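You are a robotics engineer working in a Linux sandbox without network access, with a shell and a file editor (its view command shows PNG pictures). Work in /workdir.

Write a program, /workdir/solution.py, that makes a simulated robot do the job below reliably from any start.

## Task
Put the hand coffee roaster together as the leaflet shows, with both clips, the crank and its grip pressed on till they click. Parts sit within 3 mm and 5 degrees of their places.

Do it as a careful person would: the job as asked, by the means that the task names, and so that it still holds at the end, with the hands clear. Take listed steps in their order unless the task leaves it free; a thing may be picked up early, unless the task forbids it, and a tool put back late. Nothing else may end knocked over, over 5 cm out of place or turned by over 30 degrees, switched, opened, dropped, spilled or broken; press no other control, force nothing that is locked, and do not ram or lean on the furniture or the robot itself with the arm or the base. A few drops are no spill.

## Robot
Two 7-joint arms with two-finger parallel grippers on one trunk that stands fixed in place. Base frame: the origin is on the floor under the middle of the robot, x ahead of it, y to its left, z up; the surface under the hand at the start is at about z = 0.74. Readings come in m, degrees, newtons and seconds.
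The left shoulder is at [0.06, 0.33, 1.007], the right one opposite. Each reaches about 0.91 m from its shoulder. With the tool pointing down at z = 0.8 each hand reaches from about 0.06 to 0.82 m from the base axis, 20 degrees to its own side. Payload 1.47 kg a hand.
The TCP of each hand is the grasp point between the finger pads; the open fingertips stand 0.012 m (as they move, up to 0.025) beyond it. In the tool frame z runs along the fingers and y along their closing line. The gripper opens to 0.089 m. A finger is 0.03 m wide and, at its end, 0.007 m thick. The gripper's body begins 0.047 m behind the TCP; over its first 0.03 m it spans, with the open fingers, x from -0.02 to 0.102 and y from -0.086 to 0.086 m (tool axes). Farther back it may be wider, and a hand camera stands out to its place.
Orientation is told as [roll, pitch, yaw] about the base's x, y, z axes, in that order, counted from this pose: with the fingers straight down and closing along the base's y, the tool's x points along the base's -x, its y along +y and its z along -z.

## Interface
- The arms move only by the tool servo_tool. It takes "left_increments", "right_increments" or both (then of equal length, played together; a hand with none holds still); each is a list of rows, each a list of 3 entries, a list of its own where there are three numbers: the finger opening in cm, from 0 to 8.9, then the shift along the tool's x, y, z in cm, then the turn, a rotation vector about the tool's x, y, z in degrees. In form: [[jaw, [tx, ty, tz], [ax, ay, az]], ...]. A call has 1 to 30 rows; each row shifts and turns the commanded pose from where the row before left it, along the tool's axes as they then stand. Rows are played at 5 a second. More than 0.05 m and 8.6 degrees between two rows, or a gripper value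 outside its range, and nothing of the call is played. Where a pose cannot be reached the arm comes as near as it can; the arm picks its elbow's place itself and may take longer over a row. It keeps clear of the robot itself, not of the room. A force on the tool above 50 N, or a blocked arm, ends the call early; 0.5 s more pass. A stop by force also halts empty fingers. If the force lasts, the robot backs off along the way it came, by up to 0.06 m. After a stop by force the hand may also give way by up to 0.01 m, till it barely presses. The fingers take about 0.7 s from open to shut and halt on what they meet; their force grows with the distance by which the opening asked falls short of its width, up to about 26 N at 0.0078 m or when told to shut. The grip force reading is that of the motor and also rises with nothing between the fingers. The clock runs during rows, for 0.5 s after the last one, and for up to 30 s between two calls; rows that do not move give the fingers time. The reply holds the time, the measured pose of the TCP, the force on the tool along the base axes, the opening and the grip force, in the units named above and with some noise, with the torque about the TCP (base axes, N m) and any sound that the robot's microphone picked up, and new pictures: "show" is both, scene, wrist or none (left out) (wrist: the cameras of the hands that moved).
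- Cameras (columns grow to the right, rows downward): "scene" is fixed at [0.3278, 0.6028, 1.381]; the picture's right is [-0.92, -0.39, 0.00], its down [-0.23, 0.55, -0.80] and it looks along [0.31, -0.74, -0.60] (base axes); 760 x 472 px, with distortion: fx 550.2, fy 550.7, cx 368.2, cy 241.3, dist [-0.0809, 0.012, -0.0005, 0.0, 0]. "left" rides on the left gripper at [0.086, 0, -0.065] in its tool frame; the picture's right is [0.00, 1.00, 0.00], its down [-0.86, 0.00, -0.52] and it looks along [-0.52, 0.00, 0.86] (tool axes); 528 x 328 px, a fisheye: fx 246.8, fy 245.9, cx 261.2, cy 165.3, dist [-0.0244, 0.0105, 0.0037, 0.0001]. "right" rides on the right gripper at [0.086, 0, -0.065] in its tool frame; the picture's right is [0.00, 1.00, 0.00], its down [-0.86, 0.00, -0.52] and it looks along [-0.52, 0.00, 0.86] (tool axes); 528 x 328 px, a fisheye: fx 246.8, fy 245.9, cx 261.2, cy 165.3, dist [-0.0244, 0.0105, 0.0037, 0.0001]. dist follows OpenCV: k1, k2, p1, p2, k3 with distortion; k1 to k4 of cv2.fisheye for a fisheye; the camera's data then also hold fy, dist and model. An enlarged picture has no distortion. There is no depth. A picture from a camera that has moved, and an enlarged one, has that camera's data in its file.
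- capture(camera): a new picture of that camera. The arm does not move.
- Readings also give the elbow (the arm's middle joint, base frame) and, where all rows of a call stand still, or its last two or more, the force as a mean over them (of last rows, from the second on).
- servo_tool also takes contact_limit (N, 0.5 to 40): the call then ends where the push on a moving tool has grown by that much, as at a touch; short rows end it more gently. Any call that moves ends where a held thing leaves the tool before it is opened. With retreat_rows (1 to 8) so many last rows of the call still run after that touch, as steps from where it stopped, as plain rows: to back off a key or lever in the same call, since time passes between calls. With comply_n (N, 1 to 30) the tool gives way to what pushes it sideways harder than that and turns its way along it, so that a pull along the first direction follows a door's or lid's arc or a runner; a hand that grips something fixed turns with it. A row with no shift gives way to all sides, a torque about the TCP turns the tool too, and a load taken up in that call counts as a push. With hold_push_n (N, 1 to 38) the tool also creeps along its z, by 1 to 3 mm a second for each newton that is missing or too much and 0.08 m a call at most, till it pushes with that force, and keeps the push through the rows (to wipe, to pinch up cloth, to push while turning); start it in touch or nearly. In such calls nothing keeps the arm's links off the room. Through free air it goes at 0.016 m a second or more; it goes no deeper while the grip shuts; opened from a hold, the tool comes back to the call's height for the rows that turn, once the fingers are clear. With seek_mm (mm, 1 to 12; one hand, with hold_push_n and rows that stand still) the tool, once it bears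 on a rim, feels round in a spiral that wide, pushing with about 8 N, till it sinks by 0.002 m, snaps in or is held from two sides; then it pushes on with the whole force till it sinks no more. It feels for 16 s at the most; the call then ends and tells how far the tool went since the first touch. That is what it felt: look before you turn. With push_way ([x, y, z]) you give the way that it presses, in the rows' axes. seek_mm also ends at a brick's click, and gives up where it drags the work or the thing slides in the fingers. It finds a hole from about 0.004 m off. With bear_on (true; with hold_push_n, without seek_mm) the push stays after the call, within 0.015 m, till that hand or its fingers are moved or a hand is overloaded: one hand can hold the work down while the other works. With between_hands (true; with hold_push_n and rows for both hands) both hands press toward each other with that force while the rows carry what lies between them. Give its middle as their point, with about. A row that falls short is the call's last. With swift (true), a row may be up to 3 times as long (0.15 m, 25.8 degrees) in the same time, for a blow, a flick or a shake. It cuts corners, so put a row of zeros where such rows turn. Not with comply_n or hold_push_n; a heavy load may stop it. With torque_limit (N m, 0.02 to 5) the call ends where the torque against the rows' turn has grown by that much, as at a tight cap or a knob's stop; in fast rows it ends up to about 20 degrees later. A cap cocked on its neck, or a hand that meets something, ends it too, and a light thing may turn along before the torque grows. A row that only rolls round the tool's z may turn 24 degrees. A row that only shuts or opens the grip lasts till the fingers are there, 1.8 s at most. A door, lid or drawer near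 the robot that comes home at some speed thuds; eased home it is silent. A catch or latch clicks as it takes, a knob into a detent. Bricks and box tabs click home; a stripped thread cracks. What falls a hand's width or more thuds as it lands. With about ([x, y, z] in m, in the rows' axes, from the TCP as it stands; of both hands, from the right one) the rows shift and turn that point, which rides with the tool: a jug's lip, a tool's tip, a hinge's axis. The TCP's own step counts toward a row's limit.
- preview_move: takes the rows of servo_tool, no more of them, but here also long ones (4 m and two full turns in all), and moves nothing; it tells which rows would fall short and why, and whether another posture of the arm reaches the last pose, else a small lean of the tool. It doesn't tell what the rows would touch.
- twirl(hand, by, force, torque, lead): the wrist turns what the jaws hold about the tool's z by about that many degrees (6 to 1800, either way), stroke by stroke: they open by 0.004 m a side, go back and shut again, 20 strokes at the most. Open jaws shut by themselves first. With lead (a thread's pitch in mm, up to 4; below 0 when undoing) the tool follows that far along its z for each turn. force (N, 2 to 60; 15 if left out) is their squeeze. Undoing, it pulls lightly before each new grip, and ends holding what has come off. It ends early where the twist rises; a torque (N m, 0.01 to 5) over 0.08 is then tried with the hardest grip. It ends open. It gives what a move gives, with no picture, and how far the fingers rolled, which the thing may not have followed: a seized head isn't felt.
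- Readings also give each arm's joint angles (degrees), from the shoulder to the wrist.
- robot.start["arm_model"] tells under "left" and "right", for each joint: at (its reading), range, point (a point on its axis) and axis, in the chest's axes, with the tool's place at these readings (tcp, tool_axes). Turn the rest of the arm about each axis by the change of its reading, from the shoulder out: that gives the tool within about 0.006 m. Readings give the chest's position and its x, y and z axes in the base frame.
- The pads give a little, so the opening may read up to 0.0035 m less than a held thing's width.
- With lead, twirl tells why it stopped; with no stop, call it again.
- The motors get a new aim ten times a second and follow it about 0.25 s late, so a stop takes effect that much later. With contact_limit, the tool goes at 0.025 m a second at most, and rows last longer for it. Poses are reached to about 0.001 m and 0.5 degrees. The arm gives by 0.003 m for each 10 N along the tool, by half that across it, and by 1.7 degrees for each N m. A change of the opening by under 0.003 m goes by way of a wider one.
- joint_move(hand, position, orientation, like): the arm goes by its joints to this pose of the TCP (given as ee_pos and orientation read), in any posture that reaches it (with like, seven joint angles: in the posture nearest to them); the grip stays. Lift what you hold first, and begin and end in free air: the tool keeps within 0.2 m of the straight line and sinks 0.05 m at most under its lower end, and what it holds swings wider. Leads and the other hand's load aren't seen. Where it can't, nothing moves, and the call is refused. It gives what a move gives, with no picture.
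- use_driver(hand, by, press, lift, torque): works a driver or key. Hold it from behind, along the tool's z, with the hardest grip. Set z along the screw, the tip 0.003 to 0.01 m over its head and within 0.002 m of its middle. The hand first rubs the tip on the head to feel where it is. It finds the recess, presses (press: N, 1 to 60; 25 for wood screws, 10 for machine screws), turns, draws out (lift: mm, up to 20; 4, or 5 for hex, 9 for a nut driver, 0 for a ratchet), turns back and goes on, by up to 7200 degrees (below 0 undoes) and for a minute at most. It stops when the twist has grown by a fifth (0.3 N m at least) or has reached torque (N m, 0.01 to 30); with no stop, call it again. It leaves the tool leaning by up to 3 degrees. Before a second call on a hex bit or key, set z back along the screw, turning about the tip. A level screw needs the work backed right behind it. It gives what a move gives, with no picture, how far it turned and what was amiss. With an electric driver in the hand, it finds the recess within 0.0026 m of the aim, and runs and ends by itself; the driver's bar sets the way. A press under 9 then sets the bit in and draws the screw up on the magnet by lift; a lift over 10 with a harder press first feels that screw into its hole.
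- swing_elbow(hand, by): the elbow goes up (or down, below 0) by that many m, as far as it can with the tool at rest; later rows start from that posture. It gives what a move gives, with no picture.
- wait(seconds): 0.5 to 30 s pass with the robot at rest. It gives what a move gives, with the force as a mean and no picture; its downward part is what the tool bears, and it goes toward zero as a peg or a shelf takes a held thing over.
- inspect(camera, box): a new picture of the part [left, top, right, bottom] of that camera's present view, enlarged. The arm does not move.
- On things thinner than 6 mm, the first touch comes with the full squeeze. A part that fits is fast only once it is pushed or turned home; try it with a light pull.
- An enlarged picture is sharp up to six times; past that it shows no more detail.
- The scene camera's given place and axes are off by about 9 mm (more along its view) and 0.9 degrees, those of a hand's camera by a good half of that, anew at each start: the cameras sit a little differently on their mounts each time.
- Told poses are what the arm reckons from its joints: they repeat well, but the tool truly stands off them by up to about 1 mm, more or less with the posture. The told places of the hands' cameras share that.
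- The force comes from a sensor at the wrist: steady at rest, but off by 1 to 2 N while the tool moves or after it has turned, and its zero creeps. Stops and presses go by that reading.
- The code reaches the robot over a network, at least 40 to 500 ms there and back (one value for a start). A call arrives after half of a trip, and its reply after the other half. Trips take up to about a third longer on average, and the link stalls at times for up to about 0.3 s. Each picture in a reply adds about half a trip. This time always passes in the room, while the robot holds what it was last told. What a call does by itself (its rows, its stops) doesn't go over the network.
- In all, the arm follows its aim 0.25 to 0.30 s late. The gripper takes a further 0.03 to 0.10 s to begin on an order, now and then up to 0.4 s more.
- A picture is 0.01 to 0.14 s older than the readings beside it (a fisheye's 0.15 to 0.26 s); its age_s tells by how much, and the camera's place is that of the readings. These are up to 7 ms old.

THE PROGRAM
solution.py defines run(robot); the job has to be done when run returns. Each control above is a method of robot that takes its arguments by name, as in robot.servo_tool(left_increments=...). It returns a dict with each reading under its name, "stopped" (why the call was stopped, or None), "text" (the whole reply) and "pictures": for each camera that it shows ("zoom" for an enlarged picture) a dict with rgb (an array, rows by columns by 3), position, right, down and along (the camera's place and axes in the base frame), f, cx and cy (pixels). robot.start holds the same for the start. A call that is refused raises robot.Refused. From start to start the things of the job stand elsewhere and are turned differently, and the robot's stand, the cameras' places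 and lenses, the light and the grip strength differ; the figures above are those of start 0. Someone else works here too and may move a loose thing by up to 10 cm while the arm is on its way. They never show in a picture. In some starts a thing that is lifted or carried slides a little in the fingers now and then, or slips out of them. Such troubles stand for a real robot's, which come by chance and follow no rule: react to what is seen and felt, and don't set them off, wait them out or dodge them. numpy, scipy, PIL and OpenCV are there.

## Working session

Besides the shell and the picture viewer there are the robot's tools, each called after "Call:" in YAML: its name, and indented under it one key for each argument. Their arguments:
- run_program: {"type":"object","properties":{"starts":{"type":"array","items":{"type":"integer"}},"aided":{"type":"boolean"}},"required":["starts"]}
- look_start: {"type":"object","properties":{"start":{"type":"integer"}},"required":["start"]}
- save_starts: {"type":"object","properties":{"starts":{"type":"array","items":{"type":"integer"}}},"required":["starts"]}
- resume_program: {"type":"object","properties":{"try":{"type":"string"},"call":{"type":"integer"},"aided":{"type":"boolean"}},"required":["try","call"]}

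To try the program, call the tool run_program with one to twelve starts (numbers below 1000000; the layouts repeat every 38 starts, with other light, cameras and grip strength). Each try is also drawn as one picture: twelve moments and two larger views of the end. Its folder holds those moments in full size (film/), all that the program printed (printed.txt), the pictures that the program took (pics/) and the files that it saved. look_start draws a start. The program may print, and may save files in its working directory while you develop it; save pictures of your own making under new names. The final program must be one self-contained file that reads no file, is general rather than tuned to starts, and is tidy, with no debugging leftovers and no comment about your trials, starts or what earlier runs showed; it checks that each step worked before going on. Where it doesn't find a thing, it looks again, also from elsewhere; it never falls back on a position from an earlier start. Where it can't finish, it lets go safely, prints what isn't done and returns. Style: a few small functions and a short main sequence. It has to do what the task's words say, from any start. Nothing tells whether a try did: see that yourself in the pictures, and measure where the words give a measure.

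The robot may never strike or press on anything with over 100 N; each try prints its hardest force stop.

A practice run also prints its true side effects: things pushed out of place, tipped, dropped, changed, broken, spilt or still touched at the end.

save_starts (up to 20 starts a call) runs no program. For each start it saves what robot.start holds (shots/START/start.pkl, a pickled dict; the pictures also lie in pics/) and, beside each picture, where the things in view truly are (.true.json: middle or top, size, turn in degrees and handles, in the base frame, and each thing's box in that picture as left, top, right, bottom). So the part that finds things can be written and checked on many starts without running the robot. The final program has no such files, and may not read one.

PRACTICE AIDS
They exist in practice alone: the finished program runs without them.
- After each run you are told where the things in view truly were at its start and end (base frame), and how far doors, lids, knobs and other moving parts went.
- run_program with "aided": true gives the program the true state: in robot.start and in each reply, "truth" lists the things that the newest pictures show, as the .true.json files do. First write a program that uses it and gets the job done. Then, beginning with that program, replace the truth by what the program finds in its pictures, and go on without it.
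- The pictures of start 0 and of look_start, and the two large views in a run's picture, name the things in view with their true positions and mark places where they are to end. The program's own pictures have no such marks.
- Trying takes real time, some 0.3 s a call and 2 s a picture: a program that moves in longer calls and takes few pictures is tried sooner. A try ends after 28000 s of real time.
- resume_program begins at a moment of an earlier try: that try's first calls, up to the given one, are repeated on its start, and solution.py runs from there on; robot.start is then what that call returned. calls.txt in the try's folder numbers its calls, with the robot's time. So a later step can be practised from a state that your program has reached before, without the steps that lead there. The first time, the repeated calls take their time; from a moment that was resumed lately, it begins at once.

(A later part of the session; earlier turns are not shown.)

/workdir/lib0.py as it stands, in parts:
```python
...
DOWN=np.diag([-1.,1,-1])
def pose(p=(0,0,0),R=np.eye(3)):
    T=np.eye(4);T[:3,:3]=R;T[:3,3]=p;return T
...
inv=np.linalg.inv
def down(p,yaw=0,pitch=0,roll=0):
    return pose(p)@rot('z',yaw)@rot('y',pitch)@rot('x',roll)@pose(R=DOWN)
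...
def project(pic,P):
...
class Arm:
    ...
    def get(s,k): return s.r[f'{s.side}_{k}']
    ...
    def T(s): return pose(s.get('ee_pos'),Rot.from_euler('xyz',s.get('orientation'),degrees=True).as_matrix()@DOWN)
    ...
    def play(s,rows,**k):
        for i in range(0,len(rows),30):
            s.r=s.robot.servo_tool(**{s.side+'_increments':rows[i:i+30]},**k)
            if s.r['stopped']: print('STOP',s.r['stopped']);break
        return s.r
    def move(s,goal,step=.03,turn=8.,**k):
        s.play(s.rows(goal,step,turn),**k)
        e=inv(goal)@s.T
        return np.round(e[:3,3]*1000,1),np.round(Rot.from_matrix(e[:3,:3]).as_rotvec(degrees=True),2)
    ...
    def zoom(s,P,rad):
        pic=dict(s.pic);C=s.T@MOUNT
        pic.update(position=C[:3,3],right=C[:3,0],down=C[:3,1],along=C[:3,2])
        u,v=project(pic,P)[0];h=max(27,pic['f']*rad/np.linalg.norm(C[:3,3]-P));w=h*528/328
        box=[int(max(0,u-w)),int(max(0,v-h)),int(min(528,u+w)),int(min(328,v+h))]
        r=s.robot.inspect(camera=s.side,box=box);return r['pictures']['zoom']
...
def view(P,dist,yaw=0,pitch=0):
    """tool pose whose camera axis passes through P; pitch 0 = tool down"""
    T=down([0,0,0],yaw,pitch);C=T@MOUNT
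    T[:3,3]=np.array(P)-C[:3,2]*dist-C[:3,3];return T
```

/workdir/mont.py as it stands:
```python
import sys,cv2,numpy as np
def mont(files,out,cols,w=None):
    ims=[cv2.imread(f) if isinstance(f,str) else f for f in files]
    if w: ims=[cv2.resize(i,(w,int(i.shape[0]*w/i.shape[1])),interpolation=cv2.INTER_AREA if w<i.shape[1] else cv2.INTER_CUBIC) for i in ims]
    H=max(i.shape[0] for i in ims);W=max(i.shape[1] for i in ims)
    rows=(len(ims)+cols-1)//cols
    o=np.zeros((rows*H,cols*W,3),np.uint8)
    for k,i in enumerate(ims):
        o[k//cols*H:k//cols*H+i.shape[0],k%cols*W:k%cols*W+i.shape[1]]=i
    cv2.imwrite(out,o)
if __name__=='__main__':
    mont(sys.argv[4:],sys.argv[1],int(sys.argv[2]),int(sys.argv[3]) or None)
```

View /workdir/v/a.png

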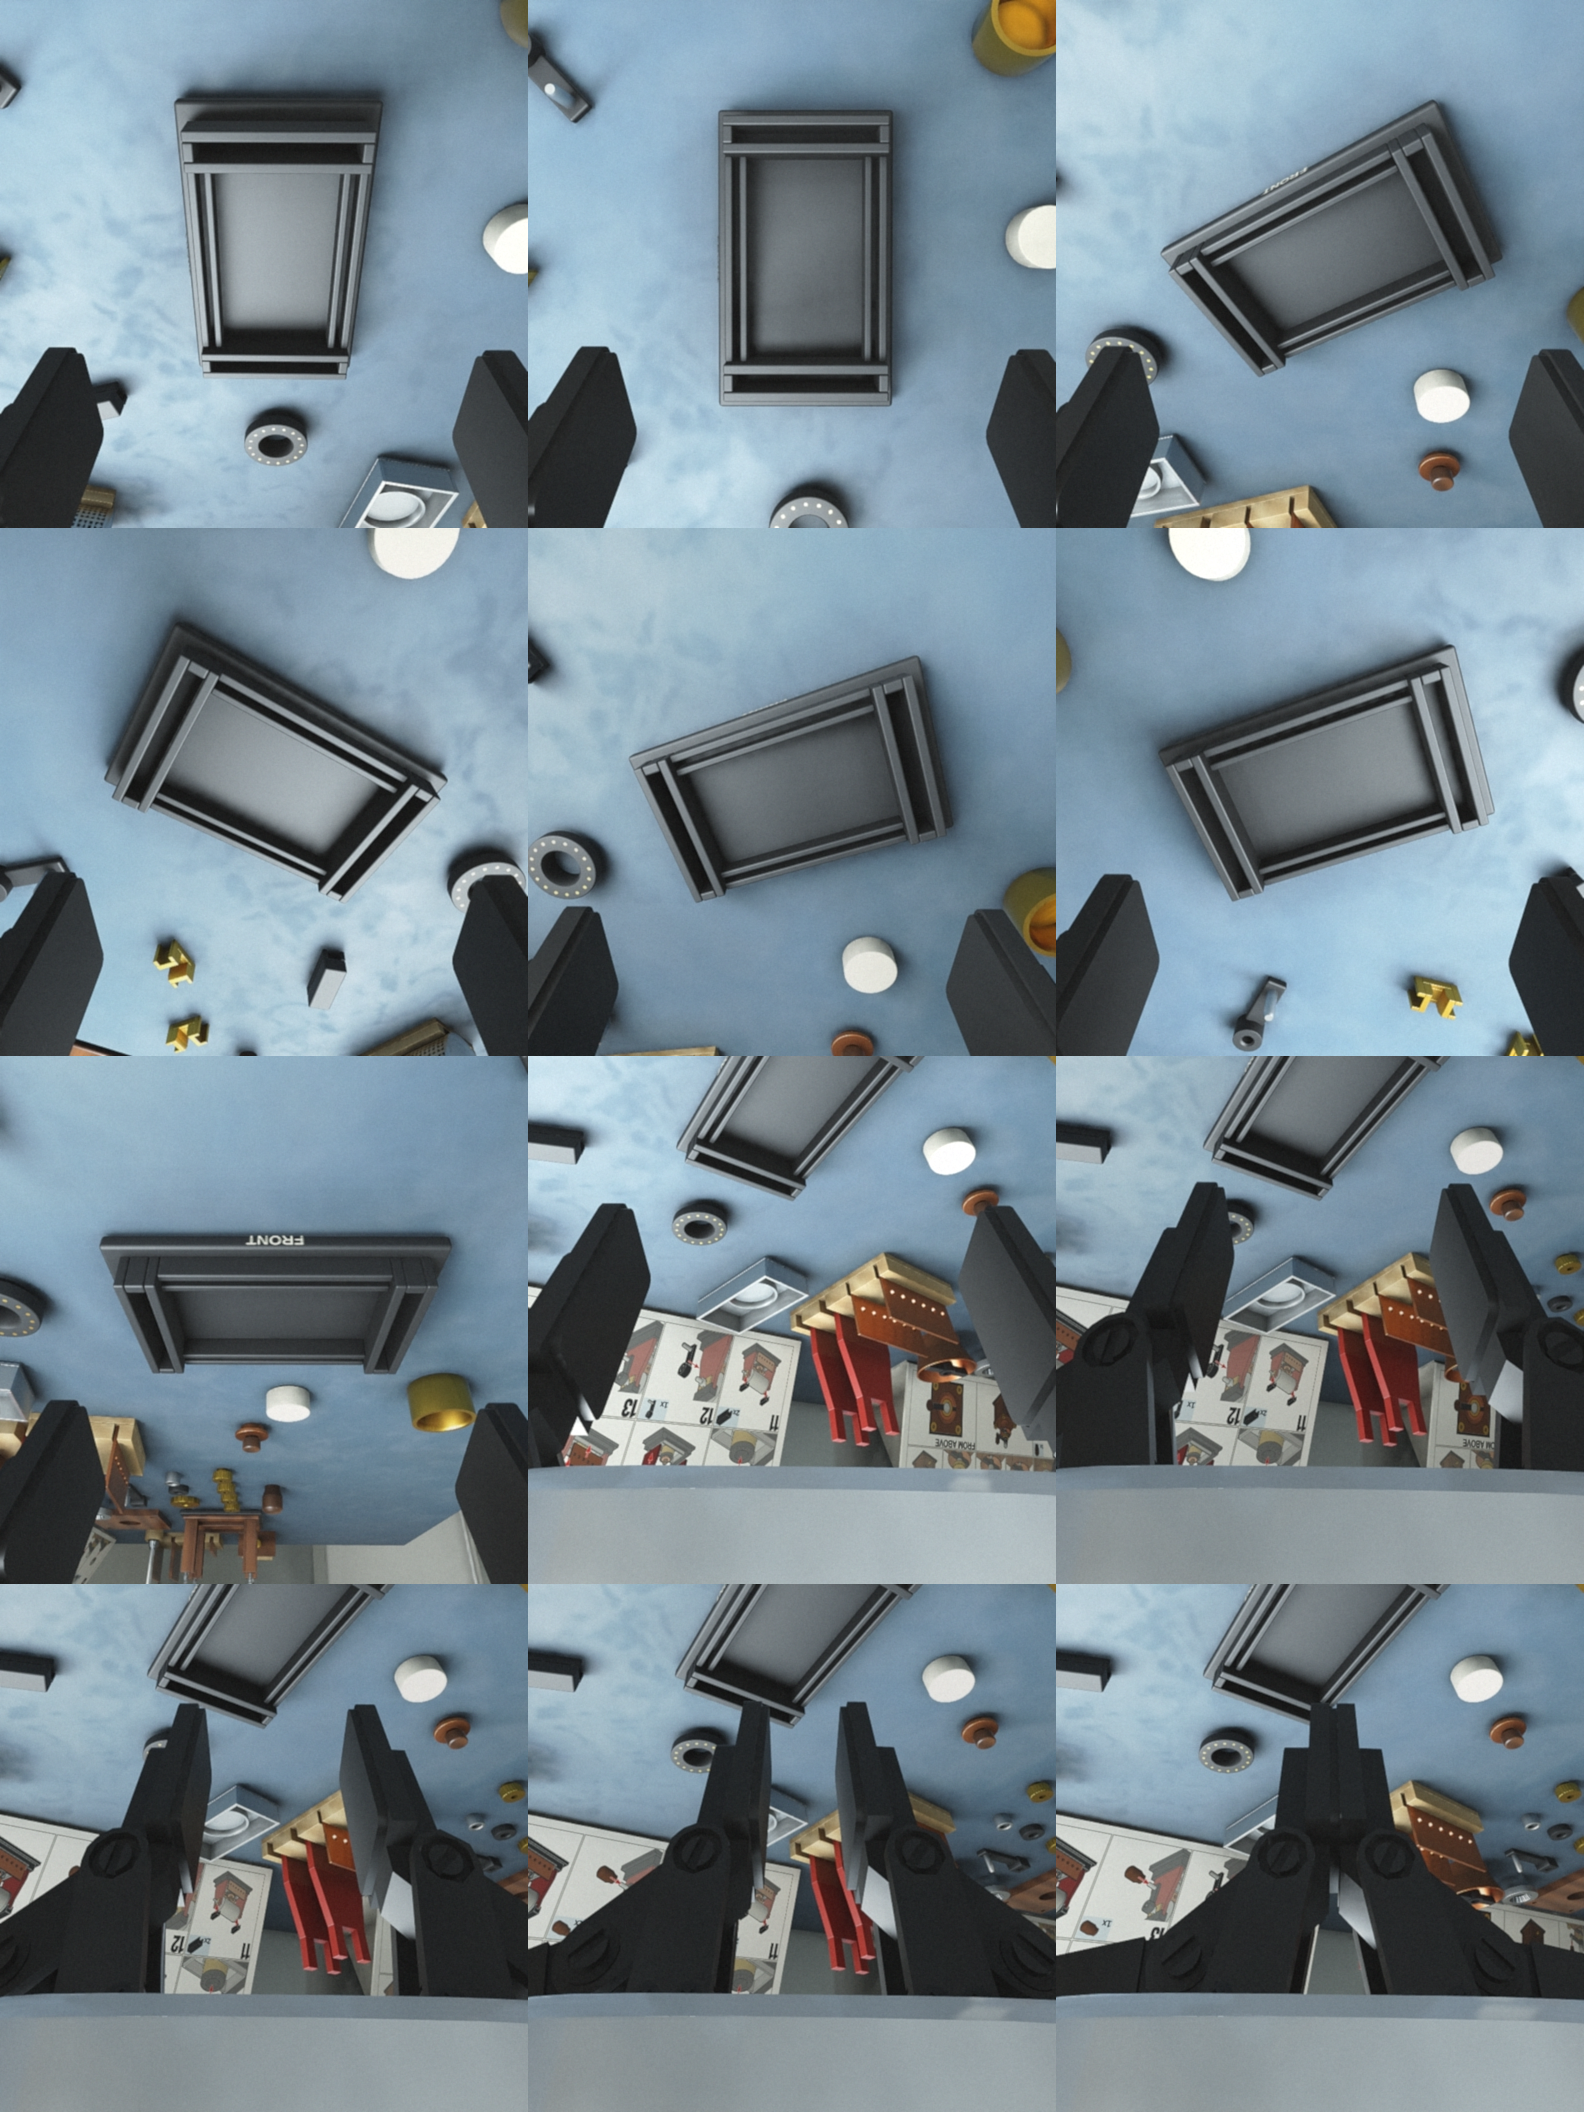

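```bash
cd /workdir
cat runs/005_start1/pics/003_zoom.json; echo; cat runs/005_start1/pics/023_zoom.json; echo; cat runs/005_start1/calls.txt | tr '\n' ';'
cat >> lib0.py <<'E'
class Kin:
    def __init__(s,start,side):
        m=start['arm_model'][side];s.side=side
        C=pose(start['chest position'],np.array(start['chest axes']).T)
        s.at=np.array(m['at']);s.lim=np.array(m['range'])
        s.p=np.array(m['point'])@C[:3,:3].T+C[:3,3];s.a=np.array(m['axis'])@C[:3,:3].T
        s.a/=np.linalg.norm(s.a,axis=1)[:,None]
        s.M=C@pose(m['tcp'],Rot.from_matrix(np.array(m['tool_axes']).T).as_matrix())
    def fk(s,q):
        Rs=Rot.from_rotvec(s.a*(q-s.at)[:,None],degrees=True).as_matrix()
        R=np.eye(3);t=np.zeros(3);P=[];A=[]
        for i in range(7):
            P.append(R@s.p[i]+t);A.append(R@s.a[i])
            t=t+R@(s.p[i]-Rs[i]@s.p[i]);R=R@Rs[i]
        return pose(t,R)@s.M,np.array(P),np.array(A)
    def ik(s,T,q0,rest=None,n=60):
        q=np.array(q0,float);rest=q.copy() if rest is None else rest
        for k in range(n):
            F,P,A=s.fk(q)
            e=np.r_[T[:3,3]-F[:3,3],.2*Rot.from_matrix(T[:3,:3]@F[:3,:3].T).as_rotvec()]
            J=np.r_[np.cross(A,F[:3,3]-P).T,.2*A.T]
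            Ji=J.T@inv(J@J.T+(1e-5+.02*e@e)*np.eye(6))
            d=np.degrees(Ji@e)
            if k<n-15: d+=(np.eye(7)-Ji@J)@((rest-q)*[.2,.2,.2,0,.2,0,0])
            q=np.clip(q+d*min(1,20/np.abs(d).max()),s.lim[:,0]+2,s.lim[:,1]-2)
        return q,np.linalg.norm(e)
E
python3 - <<'E'
from lib0 import *
np.set_printoptions(precision=3,suppress=True,linewidth=150)
for i in range(20):
    s=pickle.load(open(f'shots/{i}/start.pkl','rb'))
    print(i,s['left_ee_pos'],s['left_joint angles'],s['right_ee_pos'],s['right_joint angles'],s['chest position'][2],s['arm_model']['left']['point'][0])
s=pickle.load(open(f'shots/1/start.pkl','rb'))
K=Kin(s,'right')
for l in pickle.load(open('runs/005_start1/log.pkl','rb'))[:8]:
    F=K.fk(np.array(l['q']))[0];print((inv(F)@l['T'])[:3,3]*1000)
print(K.fk(np.zeros(7)))
print(Kin(s,'left').fk(np.zeros(7)))
E
```

```text
{"position": [0.4048, -0.0452, 0.9592], "right": [-0.0009, 1.0, -0.0008], "down": [0.8558, 0.0011, 0.5173], "along": [0.5173, -0.0002, -0.8558], "f": 457.6, "cx": 264.3, "cy": 265.7, "age_s": 0.181}
{"position": [0.4132, -0.1339, 0.9563], "right": [-0.5339, 0.8415, 0.0825], "down": [0.6751, 0.3655, 0.6407], "along": [0.5091, 0.3977, -0.7633], "f": 403.5, "cx": 264.3, "cy": 75.2, "age_s": 0.181}
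1 2.2 s servo_tool;2 4.2 s servo_tool;3 4.2 s inspect;4 6.5 s servo_tool;5 6.5 s inspect;6 9.3 s servo_tool;7 9.3 s inspect;8 13.9 s servo_tool;9 14.0 s inspect;10 18.2 s servo_tool;11 18.3 s inspect;12 20.7 s servo_tool;13 24.1 s servo_tool;14 24.2 s inspect;15 29.0 s servo_tool;16 29.1 s inspect;17 31.6 s servo_tool;18 32.4 s servo_tool;19 32.5 s inspect;20 33.7 s servo_tool;21 33.7 s inspect;22 34.8 s servo_tool;23 34.8 s inspect;24 35.9 s servo_tool;25 35.9 s inspect;26 37.0 s servo_tool;27 37.0 s inspect;28 37.1 s capture;0 [0.4455, 0.124, 1.03] [40.8, -8.2, -11.9, 115.3, -1.8, 72.7, -150.5] [0.6062, -0.2444, 0.982] [-49.6, 45.1, 83.7, 92.0, -45.1, 84.1, -142.6] 1.007 [0.06, 0.33, 0.0]
1 [0.3687, 0.1325, 1.0743] [61.1, -24.0, -22.7, 120.7, -9.1, 81.7, -138.4] [0.4314, -0.1671, 1.0245] [82.7, -23.8, -50.2, 121.5, -18.7, 75.0, -140.1] 1.007 [0.06, 0.33, 0.0]
2 [0.3938, 0.2427, 1.0706] [35.5, -27.2, -16.1, 124.7, -7.4, 81.8, -157.9] [0.4472, -0.1181, 1.0528] [42.9, -7.6, -13.3, 110.9, -1.7, 76.5, -149.9] 1.0069 [0.06, 0.33, 0.0]
3 [0.4062, 0.2214, 1.0623] [83.3, -39.1, -47.5, 121.9, -27.8, 87.3, -135.5] [0.3862, -0.0653, 1.0584] [37.4, -11.5, 1.5, 114.2, 0.3, 77.3, -141.2] 1.007 [0.06, 0.33, 0.0]
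4 [0.369, 0.2794, 1.0906] [58.1, -40.5, -32.4, 124.8, -20.4, 91.0, -147.9] [0.4512, -0.102, 0.9807] [29.3, -3.6, 0.9, 118.8, 0.1, 64.9, -149.9] 1.0071 [0.06, 0.33, 0.0]
5 [0.3811, 0.2627, 1.0909] [59.1, -36.7, -32.6, 122.9, -18.9, 89.2, -147.9] [0.3841, -0.0754, 1.0788] [40.5, -13.0, -2.1, 112.2, -0.5, 80.7, -141.5] 1.007 [0.06, 0.33, 0.0]
6 [0.4481, 0.1155, 1.0246] [31.7, -6.7, -2.6, 114.8, -0.3, 71.9, -150.7] [0.4084, -0.2172, 1.0858] [78.4, -34.1, -43.9, 117.7, -22.9, 88.3, -139.5] 1.0069 [0.06, 0.33, 0.0]
7 [0.441, 0.2366, 1.0461] [70.1, -26.2, -46.0, 120.5, -18.9, 79.0, -149.0] [0.3643, -0.1439, 1.0846] [59.3, -26.0, -21.5, 120.6, -9.4, 83.6, -139.4] 1.0072 [0.06, 0.33, 0.0]
8 [0.4825, 0.1822, 0.9866] [34.0, -5.0, -14.3, 119.1, -1.3, 65.7, -159.6] [0.4387, -0.148, 1.0443] [83.3, -19.1, -49.8, 115.9, -14.9, 77.1, -141.5] 1.0068 [0.06, 0.33, 0.0]
9 [0.4578, 0.3317, 1.0632] [-57.2, -24.9, 46.3, 116.7, 17.9, 81.5, 163.5] [0.4514, -0.0992, 1.0057] [30.4, -4.2, 0.1, 115.2, 0.0, 69.0, -149.6] 1.0071 [0.06, 0.33, 0.0]
10 [0.4385, 0.1496, 1.0448] [40.3, -12.0, -13.3, 116.6, -2.8, 75.1, -152.0] [0.4077, -0.2196, 1.0409] [78.3, -36.1, -46.3, 125.4, -25.5, 82.1, -138.2] 1.0071 [0.06, 0.33, 0.0]
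11 [0.523, 0.3311, 0.9982] [87.9, 27.5, -100.5, 113.0, 28.1, 74.4, 157.9] [0.4548, -0.087, 1.0061] [26.0, -2.6, 5.5, 113.3, 0.3, 69.2, -148.7] 1.007 [0.06, 0.33, 0.0]
12 [0.3552, 0.1662, 1.091] [58.7, -29.9, -21.8, 122.1, -10.8, 85.9, -139.7] [0.3721, -0.1214, 1.0844] [60.8, -21.7, -21.8, 117.4, -7.9, 82.9, -138.6] 1.0072 [0.06, 0.33, 0.0]
13 [0.3656, 0.2839, 1.0872] [80.0, -53.7, -41.4, 124.1, -32.8, 99.7, -133.7] [0.4579, -0.0662, 0.9941] [29.4, 0.5, 4.1, 111.9, 0.0, 67.7, -146.5] 1.007 [0.06, 0.33, 0.0]
14 [0.4194, 0.196, 1.0278] [38.5, -19.1, -15.5, 125.4, -5.3, 73.1, -154.7] [0.441, -0.1382, 0.9923] [70.8, -12.2, -40.9, 122.4, -8.8, 67.2, -146.2] 1.0071 [0.06, 0.33, 0.0]
15 [0.4487, 0.1134, 1.0245] [27.1, -6.4, 1.9, 114.5, 0.2, 71.9, -151.0] [0.4507, -0.2966, 1.0341] [65.5, -28.6, -49.6, 122.1, -21.7, 78.1, -155.5] 1.007 [0.06, 0.33, 0.0]
16 [0.4338, 0.1618, 1.0277] [39.7, -13.6, -13.9, 120.7, -3.4, 72.6, -152.8] [0.4168, -0.2002, 1.0551] [80.7, -31.7, -47.1, 120.8, -22.9, 82.7, -138.7] 1.007 [0.06, 0.33, 0.0]
17 [0.4517, 0.0973, 1.0454] [27.5, -4.6, 3.0, 109.1, 0.3, 75.5, -149.7] [0.4122, -0.2099, 1.0905] [81.1, -33.3, -45.3, 115.9, -23.0, 89.0, -138.8] 1.0069 [0.06, 0.33, 0.0]
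18 [0.4483, 0.2899, 1.0098] [74.2, -33.8, -55.6, 125.4, -28.1, 77.0, -149.3] [0.3641, -0.1443, 1.0879] [58.9, -25.7, -21.3, 119.9, -9.1, 84.4, -139.5] 1.0069 [0.06, 0.33, 0.0]
19 [0.3794, 0.0979, 1.0603] [43.5, -16.5, -6.3, 118.4, -1.9, 78.0, -142.2] [0.3862, -0.2547, 1.066] [73.5, -42.5, -41.7, 125.5, -26.7, 89.1, -139.3] 1.0069 [0.06, 0.33, 0.0]
[-0.675 -0.092 -0.287]
[-0.106  0.132  0.057]
[ 0.656 -0.31  -0.076]
[-0.842  0.046 -0.262]
[ 0.552 -0.453  0.157]
[-0.328  0.073 -0.523]
[ 0.541 -0.062 -0.246]
[0.455 0.379 0.278]
(array([[-1.   ,  0.   ,  0.   , -0.041],
       [-0.   , -1.   , -0.   , -0.33 ],
       [ 0.   , -0.   ,  1.   ,  1.889],
       [ 0.   ,  0.   ,  0.   ,  1.   ]]), array([[ 0.06 , -0.33 ,  1.007],
       [ 0.06 , -0.33 ,  1.007],
       [ 0.06 , -0.33 ,  1.3  ],
       [ 0.113, -0.33 ,  1.3  ],
       [ 0.035, -0.33 ,  1.643],
       [ 0.035, -0.33 ,  1.643],
       [-0.041, -0.33 ,  1.74 ]]), array([[ 0.,  0.,  1.],
       [-0.,  1.,  0.],
       [ 0.,  0.,  1.],
       [-0.,  1.,  0.],
       [ 0., -0.,  1.],
       [-0.,  1.,  0.],
       [ 0., -0.,  1.]]))
(array([[-1.   ,  0.   ,  0.   , -0.041],
       [-0.   , -1.   , -0.   ,  0.33 ],
       [ 0.   , -0.   ,  1.   ,  1.889],
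       [ 0.   ,  0.   ,  0.   ,  1.   ]]), array([[ 0.06 ,  0.33 ,  1.007],
       [ 0.06 ,  0.33 ,  1.007],
       [ 0.06 ,  0.33 ,  1.3  ],
       [ 0.112,  0.33 ,  1.3  ],
       [ 0.035,  0.33 ,  1.643],
       [ 0.035,  0.33 ,  1.643],
       [-0.041,  0.33 ,  1.74 ]]), array([[ 0.,  0., -1.],
       [-0.,  1.,  0.],
       [ 0., -0., -1.],
       [-0.,  1.,  0.],
       [ 0.,  0., -1.],
       [-0.,  1.,  0.],
       [-0.,  0., -1.]]))
```

```bash
cd /workdir; cat >> lib0.py <<'E'
def posture(K,T):
    sg=1 if K.side=='right' else -1
    W=T[:3,3]-.25*T[:3,2];az=np.degrees(np.arctan2(W[1]-K.p[0,1],W[0]-K.p[0,0]))*sg
    best=None
    for q7 in (-120,0,120):
        q0=np.array([az,10,0,100,0,80,q7]);q,e=K.ik(T,q0)
        c=e*1e4+abs(q[2])/10+abs(q[4])/30
        if best is None or c<best[0]: best=(c,q,e)
    return best[1:]
def jump(A,T):
    K=Kin(A.robot.start,A.side);q,e=posture(K,T)
    if e>.001: print('unreachable',e);return False
    try:
        A.r=A.robot.joint_move(hand=A.side,position=T[:3,3].tolist(),orientation=Rot.from_matrix(T[:3,:3]@DOWN).as_euler('xyz',degrees=True).tolist(),like=q.tolist())
    except A.robot.Refused as x:
        print('refused',x);return False
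    if A.r['stopped']: print('STOP',A.r['stopped'])
    print(round(A.r['time_s'],1),np.round(q),np.round(np.array(A.get('joint angles'))-q),np.round((inv(T)@A.T)[:3,3]*1000,1))
    return True
E
cat > prog.py <<'E'
def run(robot):
    R=Arm(robot,'right');L=Arm(robot,'left');log=[]
    def shot(A,name,P,rad):
        z=A.zoom(np.array(P),rad);log.append(dict(name=name,side=A.side,pic=z,T=A.T,gap=A.get('finger_gap'),q=A.get('joint angles')))
    def up(A):
        T=A.T;T[2,3]=max(T[2,3],.95);A.move(T)
    def look(A,name,P,rad,views,d=.18):
        for yaw,pitch in views:
            T=view(P,d,yaw,pitch);U=T.copy();U[2,3]=max(U[2,3],.95)
            if posture(Kin(robot.start,A.side),T)[1]>.001: print('skip',name,yaw,pitch);continue
            if jump(A,U):
                A.move(T);shot(A,name,P,rad);up(A)
    def calib(A,yaws):
        B=[.529,-.045,.754]
        jump(A,down([.529,-.045,.92],yaws[0]))
        for k in range(4):
            shot(A,'base',B,.065)
            if k<3:
                A.play([[8.9,[0,0,0],[0,0,(yaws[0]-yaws[1])/5]]]*5)
        look(A,'base',B,.06,[(0,31),(90,-25),(0,-25),(-90,31)],.22)
    jump(L,down([.3,.45,1.05],90))
    calib(R,[0,-90])
    look(R,'block',[.544,-.208,.748],.02,[(144,31),(144,-25),(54,-25),(-80,-10)],.17)
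    look(R,'grip',[.652,-.288,.755],.03,[(0,31),(0,-30)],.17)
    look(R,'crank',[.43,-.186,.753],.02,[(43,31),(-47,-30),(43,-25),(-137,-20)],.17)
    look(R,'clip',[.644,-.167,.749],.02,[(-72,31),(-72,-35),(18,-30)],.17)
    look(R,'drum',[.764,-.23,.773],.06,[(-15,0),(-15,-25),(60,0)],.24)
    look(R,'drumend',[.748,-.288,.773],.02,[(-15,0),(-15,-30),(60,-10)],.17)
    look(R,'drumend2',[.78,-.172,.773],.02,[(-15,-10),(-15,-30)],.2)
    look(R,'ring',[.677,-.043,.747],.02,[(0,31),(0,0),(20,-35)],.17)
    jump(R,down([.3,-.45,1.05],-90))
    calib(L,[0,90])
    look(L,'cup',[.407,.068,.754],.02,[(0,31),(0,0),(0,-35)],.17)
    look(L,'wick',[.517,.082,.748],.02,[(0,31),(0,-35)],.17)
    look(L,'lid',[.547,.152,.751],.02,[(0,31),(-90,-40),(0,0)],.17)
    look(L,'pan',[.759,.05,.751],.04,[(-13,5),(-13,-25),(-60,0)],.2)
    look(L,'rack',[.726,.178,.79],.07,[(-8,15),(-8,-25),(-98,0),(-98,-25)],.27)
    look(L,'standtop',[.745,.176,.84],.025,[(-8,0),(-8,-35),(-98,0)],.18)
    look(L,'shield',[.67,.186,.775],.04,[(-8,-30)],.2)
    pickle.dump(log,open('log.pkl','wb'))
E
cat lib0.py prog.py > solution.py; python3 - <<'E'
from lib0 import *
s=pickle.load(open(f'shots/1/start.pkl','rb'))
p=s['pictures']['scene']
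from scipy.optimize import least_squares
# grip position from scene pixel, corrected with a nearby known block
def hit(uv,z):
    return least_squares(lambda x:project(p,[x[0],x[1],z])[0]-uv,[.6,-.2]).x
print(hit([475,376],.755)-hit([429,382],.748)+[.588,-.28])
E
```

```text
[ 0.65592794 -0.29351809]
```

```bash
cd /workdir; sed -i 's/\[.652,-.288,.755\]/[.656,-.2935,.755]/' prog.py; cat lib0.py prog.py > solution.py
```

```text
(no output)
```

Call:
run_program:
  starts: [1]

```text
start 1: the program ran to its end; ended at 278 s after 174 calls; force stops 0; side effects: none; picture: runs/006_start1/film.png
truly, at the start (base frame, m): iron roaster base middle [0.529, -0.045, 0.754], turned 0.0 degrees; chaff pan middle [0.759, 0.05, 0.751], turned 167.0 degrees; brass burner cup middle [0.407, 0.068, 0.754], turned 133.0 degrees; felt wick pad middle [0.517, 0.082, 0.748], turned -169.0 degrees; black flame ring middle [0.677, -0.043, 0.747], turned -107.0 degrees; snuffer lid middle [0.547, 0.152, 0.751], turned 155.0 degrees; copper wind shield middle [0.67, 0.186, 0.772], turned -98.0 degrees; red drum stand middle [0.745, 0.176, 0.802], turned -98.0 degrees; brass bearing block middle [0.588, -0.28, 0.748], turned -121.0 degrees; copper wind shield middle [0.707, 0.181, 0.772], turned -98.0 degrees; red drum stand middle [0.783, 0.17, 0.802], turned -98.0 degrees; brass bearing block middle [0.544, -0.208, 0.748], turned 144.0 degrees; pierced steel drum middle [0.764, -0.23, 0.773], turned 165.0 degrees; black keeper clip middle [0.375, -0.263, 0.749], turned -117.0 degrees; black keeper clip middle [0.644, -0.167, 0.749], turned -72.0 degrees; roaster crank middle [0.43, -0.186, 0.753], turned 43.0 degrees
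truly, at the end (base frame, m): iron roaster base middle [0.529, -0.045, 0.754], turned 0.0 degrees; chaff pan middle [0.759, 0.05, 0.751], turned 167.0 degrees; brass burner cup middle [0.407, 0.068, 0.754], turned 133.0 degrees; felt wick pad middle [0.517, 0.082, 0.748], turned -169.0 degrees; black flame ring middle [0.677, -0.043, 0.747], turned -107.0 degrees; snuffer lid middle [0.547, 0.152, 0.751], turned 155.0 degrees; copper wind shield middle [0.67, 0.186, 0.772], turned -98.0 degrees; red drum stand middle [0.745, 0.176, 0.802], turned -98.0 degrees; brass bearing block middle [0.588, -0.28, 0.748], turned -121.0 degrees; copper wind shield middle [0.707, 0.181, 0.772], turned -98.0 degrees; red drum stand middle [0.783, 0.17, 0.802], turned -98.0 degrees; brass bearing block middle [0.544, -0.208, 0.748], turned 144.0 degrees; pierced steel drum middle [0.764, -0.23, 0.773], turned 165.0 degrees; black keeper clip middle [0.375, -0.263, 0.749], turned -117.0 degrees; black keeper clip middle [0.644, -0.167, 0.749], turned -72.0 degrees; roaster crank middle [0.43, -0.186, 0.753], turned 43.0 degrees
 41.  -0.  86. 126.] [ 2.  0. -5. -0.  4.  0. -1.] [ 0.5 -0.5  0.4]
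130.5 [   4.   52.   -0.   42.   -0.   86. -161.] [-2.  0.  5. -0. -4.  0.  1.] [-0.5 -0.4 -0.6]
135.9 [  13.   19.   -7.  106.  -18.   28. -144.] [-2. -0.  2. -0. -1.  0.  1.] [-0.4  0.2 -0.3]
144.9 [ -2.  41.   3.  63.   7.  71. 118.] [ 2.  0. -2. -0.  2.  0. -1.] [-0.1 -0.6  0.2]
153.9 [  16.   44.   -2.   58.   -4.   69. -149.] [-1.  0.  3. -0. -2.  0.  1.] [ 0.3 -0.   0.5]
158.2 [  26.   25.   -9.   96.  -21.   35. -131.] [-1. -0.  1.  0. -0.  0.  0.] [0.3 0.  0.1]
skip ring 0 31
162.9 [  25.   48.   -0.   49.   -0.   83. -155.] [-0.  0.  1. -1. -0.  1. -0.] [-0.   0.2 -0.3]
168.6 [  29.   14.   -4.  117.   -9.   14. -166.] [-5. -0.  5. -0. -4.  0.  3.] [-0.1  0.4 -0.6]
174.4 [ -27.  -42.   -0.  139.   -0.   83. -117.] [ 0. -0. -0. -0. -0.  0.  0.] [ 0.1 -0.8 -0.1]
177.3 [  39.   27.    0.   88.   -0.   65. -141.] [-2.  0.  2.  0. -1.  0.  1.] [-0.1  1.1  0.4]
skip base 0 31
skip base 90 -25
188.7 [  53.    5.   -3.  120.  -28.   42. -112.] [ 2.  0. -2. -0.  0.  0.  0.] [ 0.5 -0.3  0.1]
skip base -90 31
193.8 [  25.   23.    2.   89.   13.   96. -155.] [ 0. -0. -0.  0. -0. -0. -0.] [-0.1  0.4  0.1]
198.7 [  37.   -6.    0.  126.   -0.   60. -143.] [-8. -0.  8. -0.  1.  0. -1.] [ 0.5 -0.6  0. ]
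203.4 [ 44. -26.   7. 153. -42.  36. -99.] [-0. -0.  1.  0. -0. -0.  0.] [ 0.1 -0.3 -0.1]
209.6 [  19.   49.    4.   47.    9.  112. -156.] [-0. -0.  1.  0. -1. -0.  0.] [-0.1  0.  -0.5]
217.3 [  32.  -11.    3.  142.  -46.   27. -107.] [-3. -0.  3.  0.  1. -0. -1.] [ 0.1  0.5 -0.2]
223.6 [  14.   53.    3.   40.    6.  116. -163.] [ 0.  0. -0. -0.  0. -0. -0.] [-0.5 -0.6 -0.3]
232.6 [ -5.   8.   4. 117.  45.  65.  66.] [ 3. -0. -3. -0.  0.  0. -0.] [0.6 0.2 0.1]
241.1 [  20.   10.    0.  108.   -0.   62. -160.] [-3.  0.  3.  0. -1. -0.  1.] [-0.2  0.1  0. ]
skip pan -13 5
245.8 [  26.   28.   -3.   91.   -5.   37. -166.] [-2. -0.  3.  0. -2. -0.  1.] [ 0.1 -0.2  0.4]
skip pan -60 0
skip rack -8 15
251.2 [  15.    5.   -1.  124.   -6.   27. -169.] [-0.  0.  1. -0.  0.  0. -0.] [-0.5 -0.9 -0.1]
260.1 [ 8. 49. -0. 46. -0. 85. 90.] [ 2. -1. -4.  1.  3. -1. -1.] [-0.5 -0.4  0.1]
263.3 [-9. 63. 11. 27. 15. 96. 80.] [ 1. -0. -5.  0.  4.  0. -1.] [ 0.1  0.8 -0.6]
skip standtop -8 0
271.6 [  17.   16.   -4.  114.   -8.   15. -168.] [-2.  0.  1. -0. -2.  0.  1.] [0.2 0.3 0.4]
unreachable 0.005181098672384343
275.0 [  15.    2.   -1.  130.   -9.   19. -166.] [-6. -0.  6.  0. -1. -1.  1.] [-0.2  0.3 -0.1]
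```

```bash
cd /workdir; ls runs
```

```text
002_start1
003_start1
004_start1
005_start1
006_start1
```

```bash
cd /workdir
head -30 runs/006_start1/printed.txt | grep -v '^[0-9]'; python3 - <<'E'
from lib0 import *
from mont import mont
log=pickle.load(open('runs/006_start1/log.pkl','rb'))
for i,l in enumerate(log): print(i,l['side'][0],l['name'],l['pic']['f'],end=' | ')
ims=[]
for i,l in enumerate(log):
    im=l['pic']['rgb'][...,::-1].copy();cv2.putText(im,str(i),(5,25),0,.8,(0,0,255),2);ims.append(im)
sel=[i for i,l in enumerate(log) if l['name'] in('block','grip','crank','clip')]
mont([ims[i] for i in sel],'v/a.png',4,440)
sel=[i for i,l in enumerate(log) if l['name'] not in('block','grip','crank','clip','base')]
mont([ims[i] for i in sel],'v/b.png',5,380)
E
```

```text
unreachable 0.011043629082665575
skip grip 0 31
unreachable 0.0026019049308761252
skip ring 0 31
0 r base 533.0 | 1 r base 533.9 | 2 r base 535.9 | 3 r base 532.2 | 4 r base 541.8 | 5 r base 538.5 | 6 r base 541.2 | 7 r block 1360.7 | 8 r block 1375.8 | 9 r block 1360.7 | 10 r block 1375.8 | 11 r grip 885.8 | 12 r crank 1360.7 | 13 r crank 1375.8 | 14 r crank 1375.8 | 15 r crank 1360.7 | 16 r clip 1375.8 | 17 r clip 1360.7 | 18 r drum 601.0 | 19 r drum 601.0 | 20 r drum 600.7 | 21 r drumend 1375.8 | 22 r drumend 1360.7 | 23 r drumend 1375.8 | 24 r drumend2 1473.6 | 25 r drumend2 1473.6 | 26 r ring 1375.8 | 27 r ring 1375.8 | 28 l base 533.0 | 29 l base 535.9 | 30 l base 535.9 | 31 l base 532.2 | 32 l base 542.0 | 33 l cup 1360.7 | 34 l cup 1360.7 | 35 l cup 1375.8 | 36 l wick 1375.8 | 37 l wick 1375.8 | 38 l lid 1360.7 | 39 l lid 1360.7 | 40 l lid 1375.8 | 41 l pan 776.5 | 42 l rack 573.3 | 43 l rack 577.3 | 44 l rack 576.9 | 45 l standtop 1144.6 | 46 l shield 782.0 | 
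```

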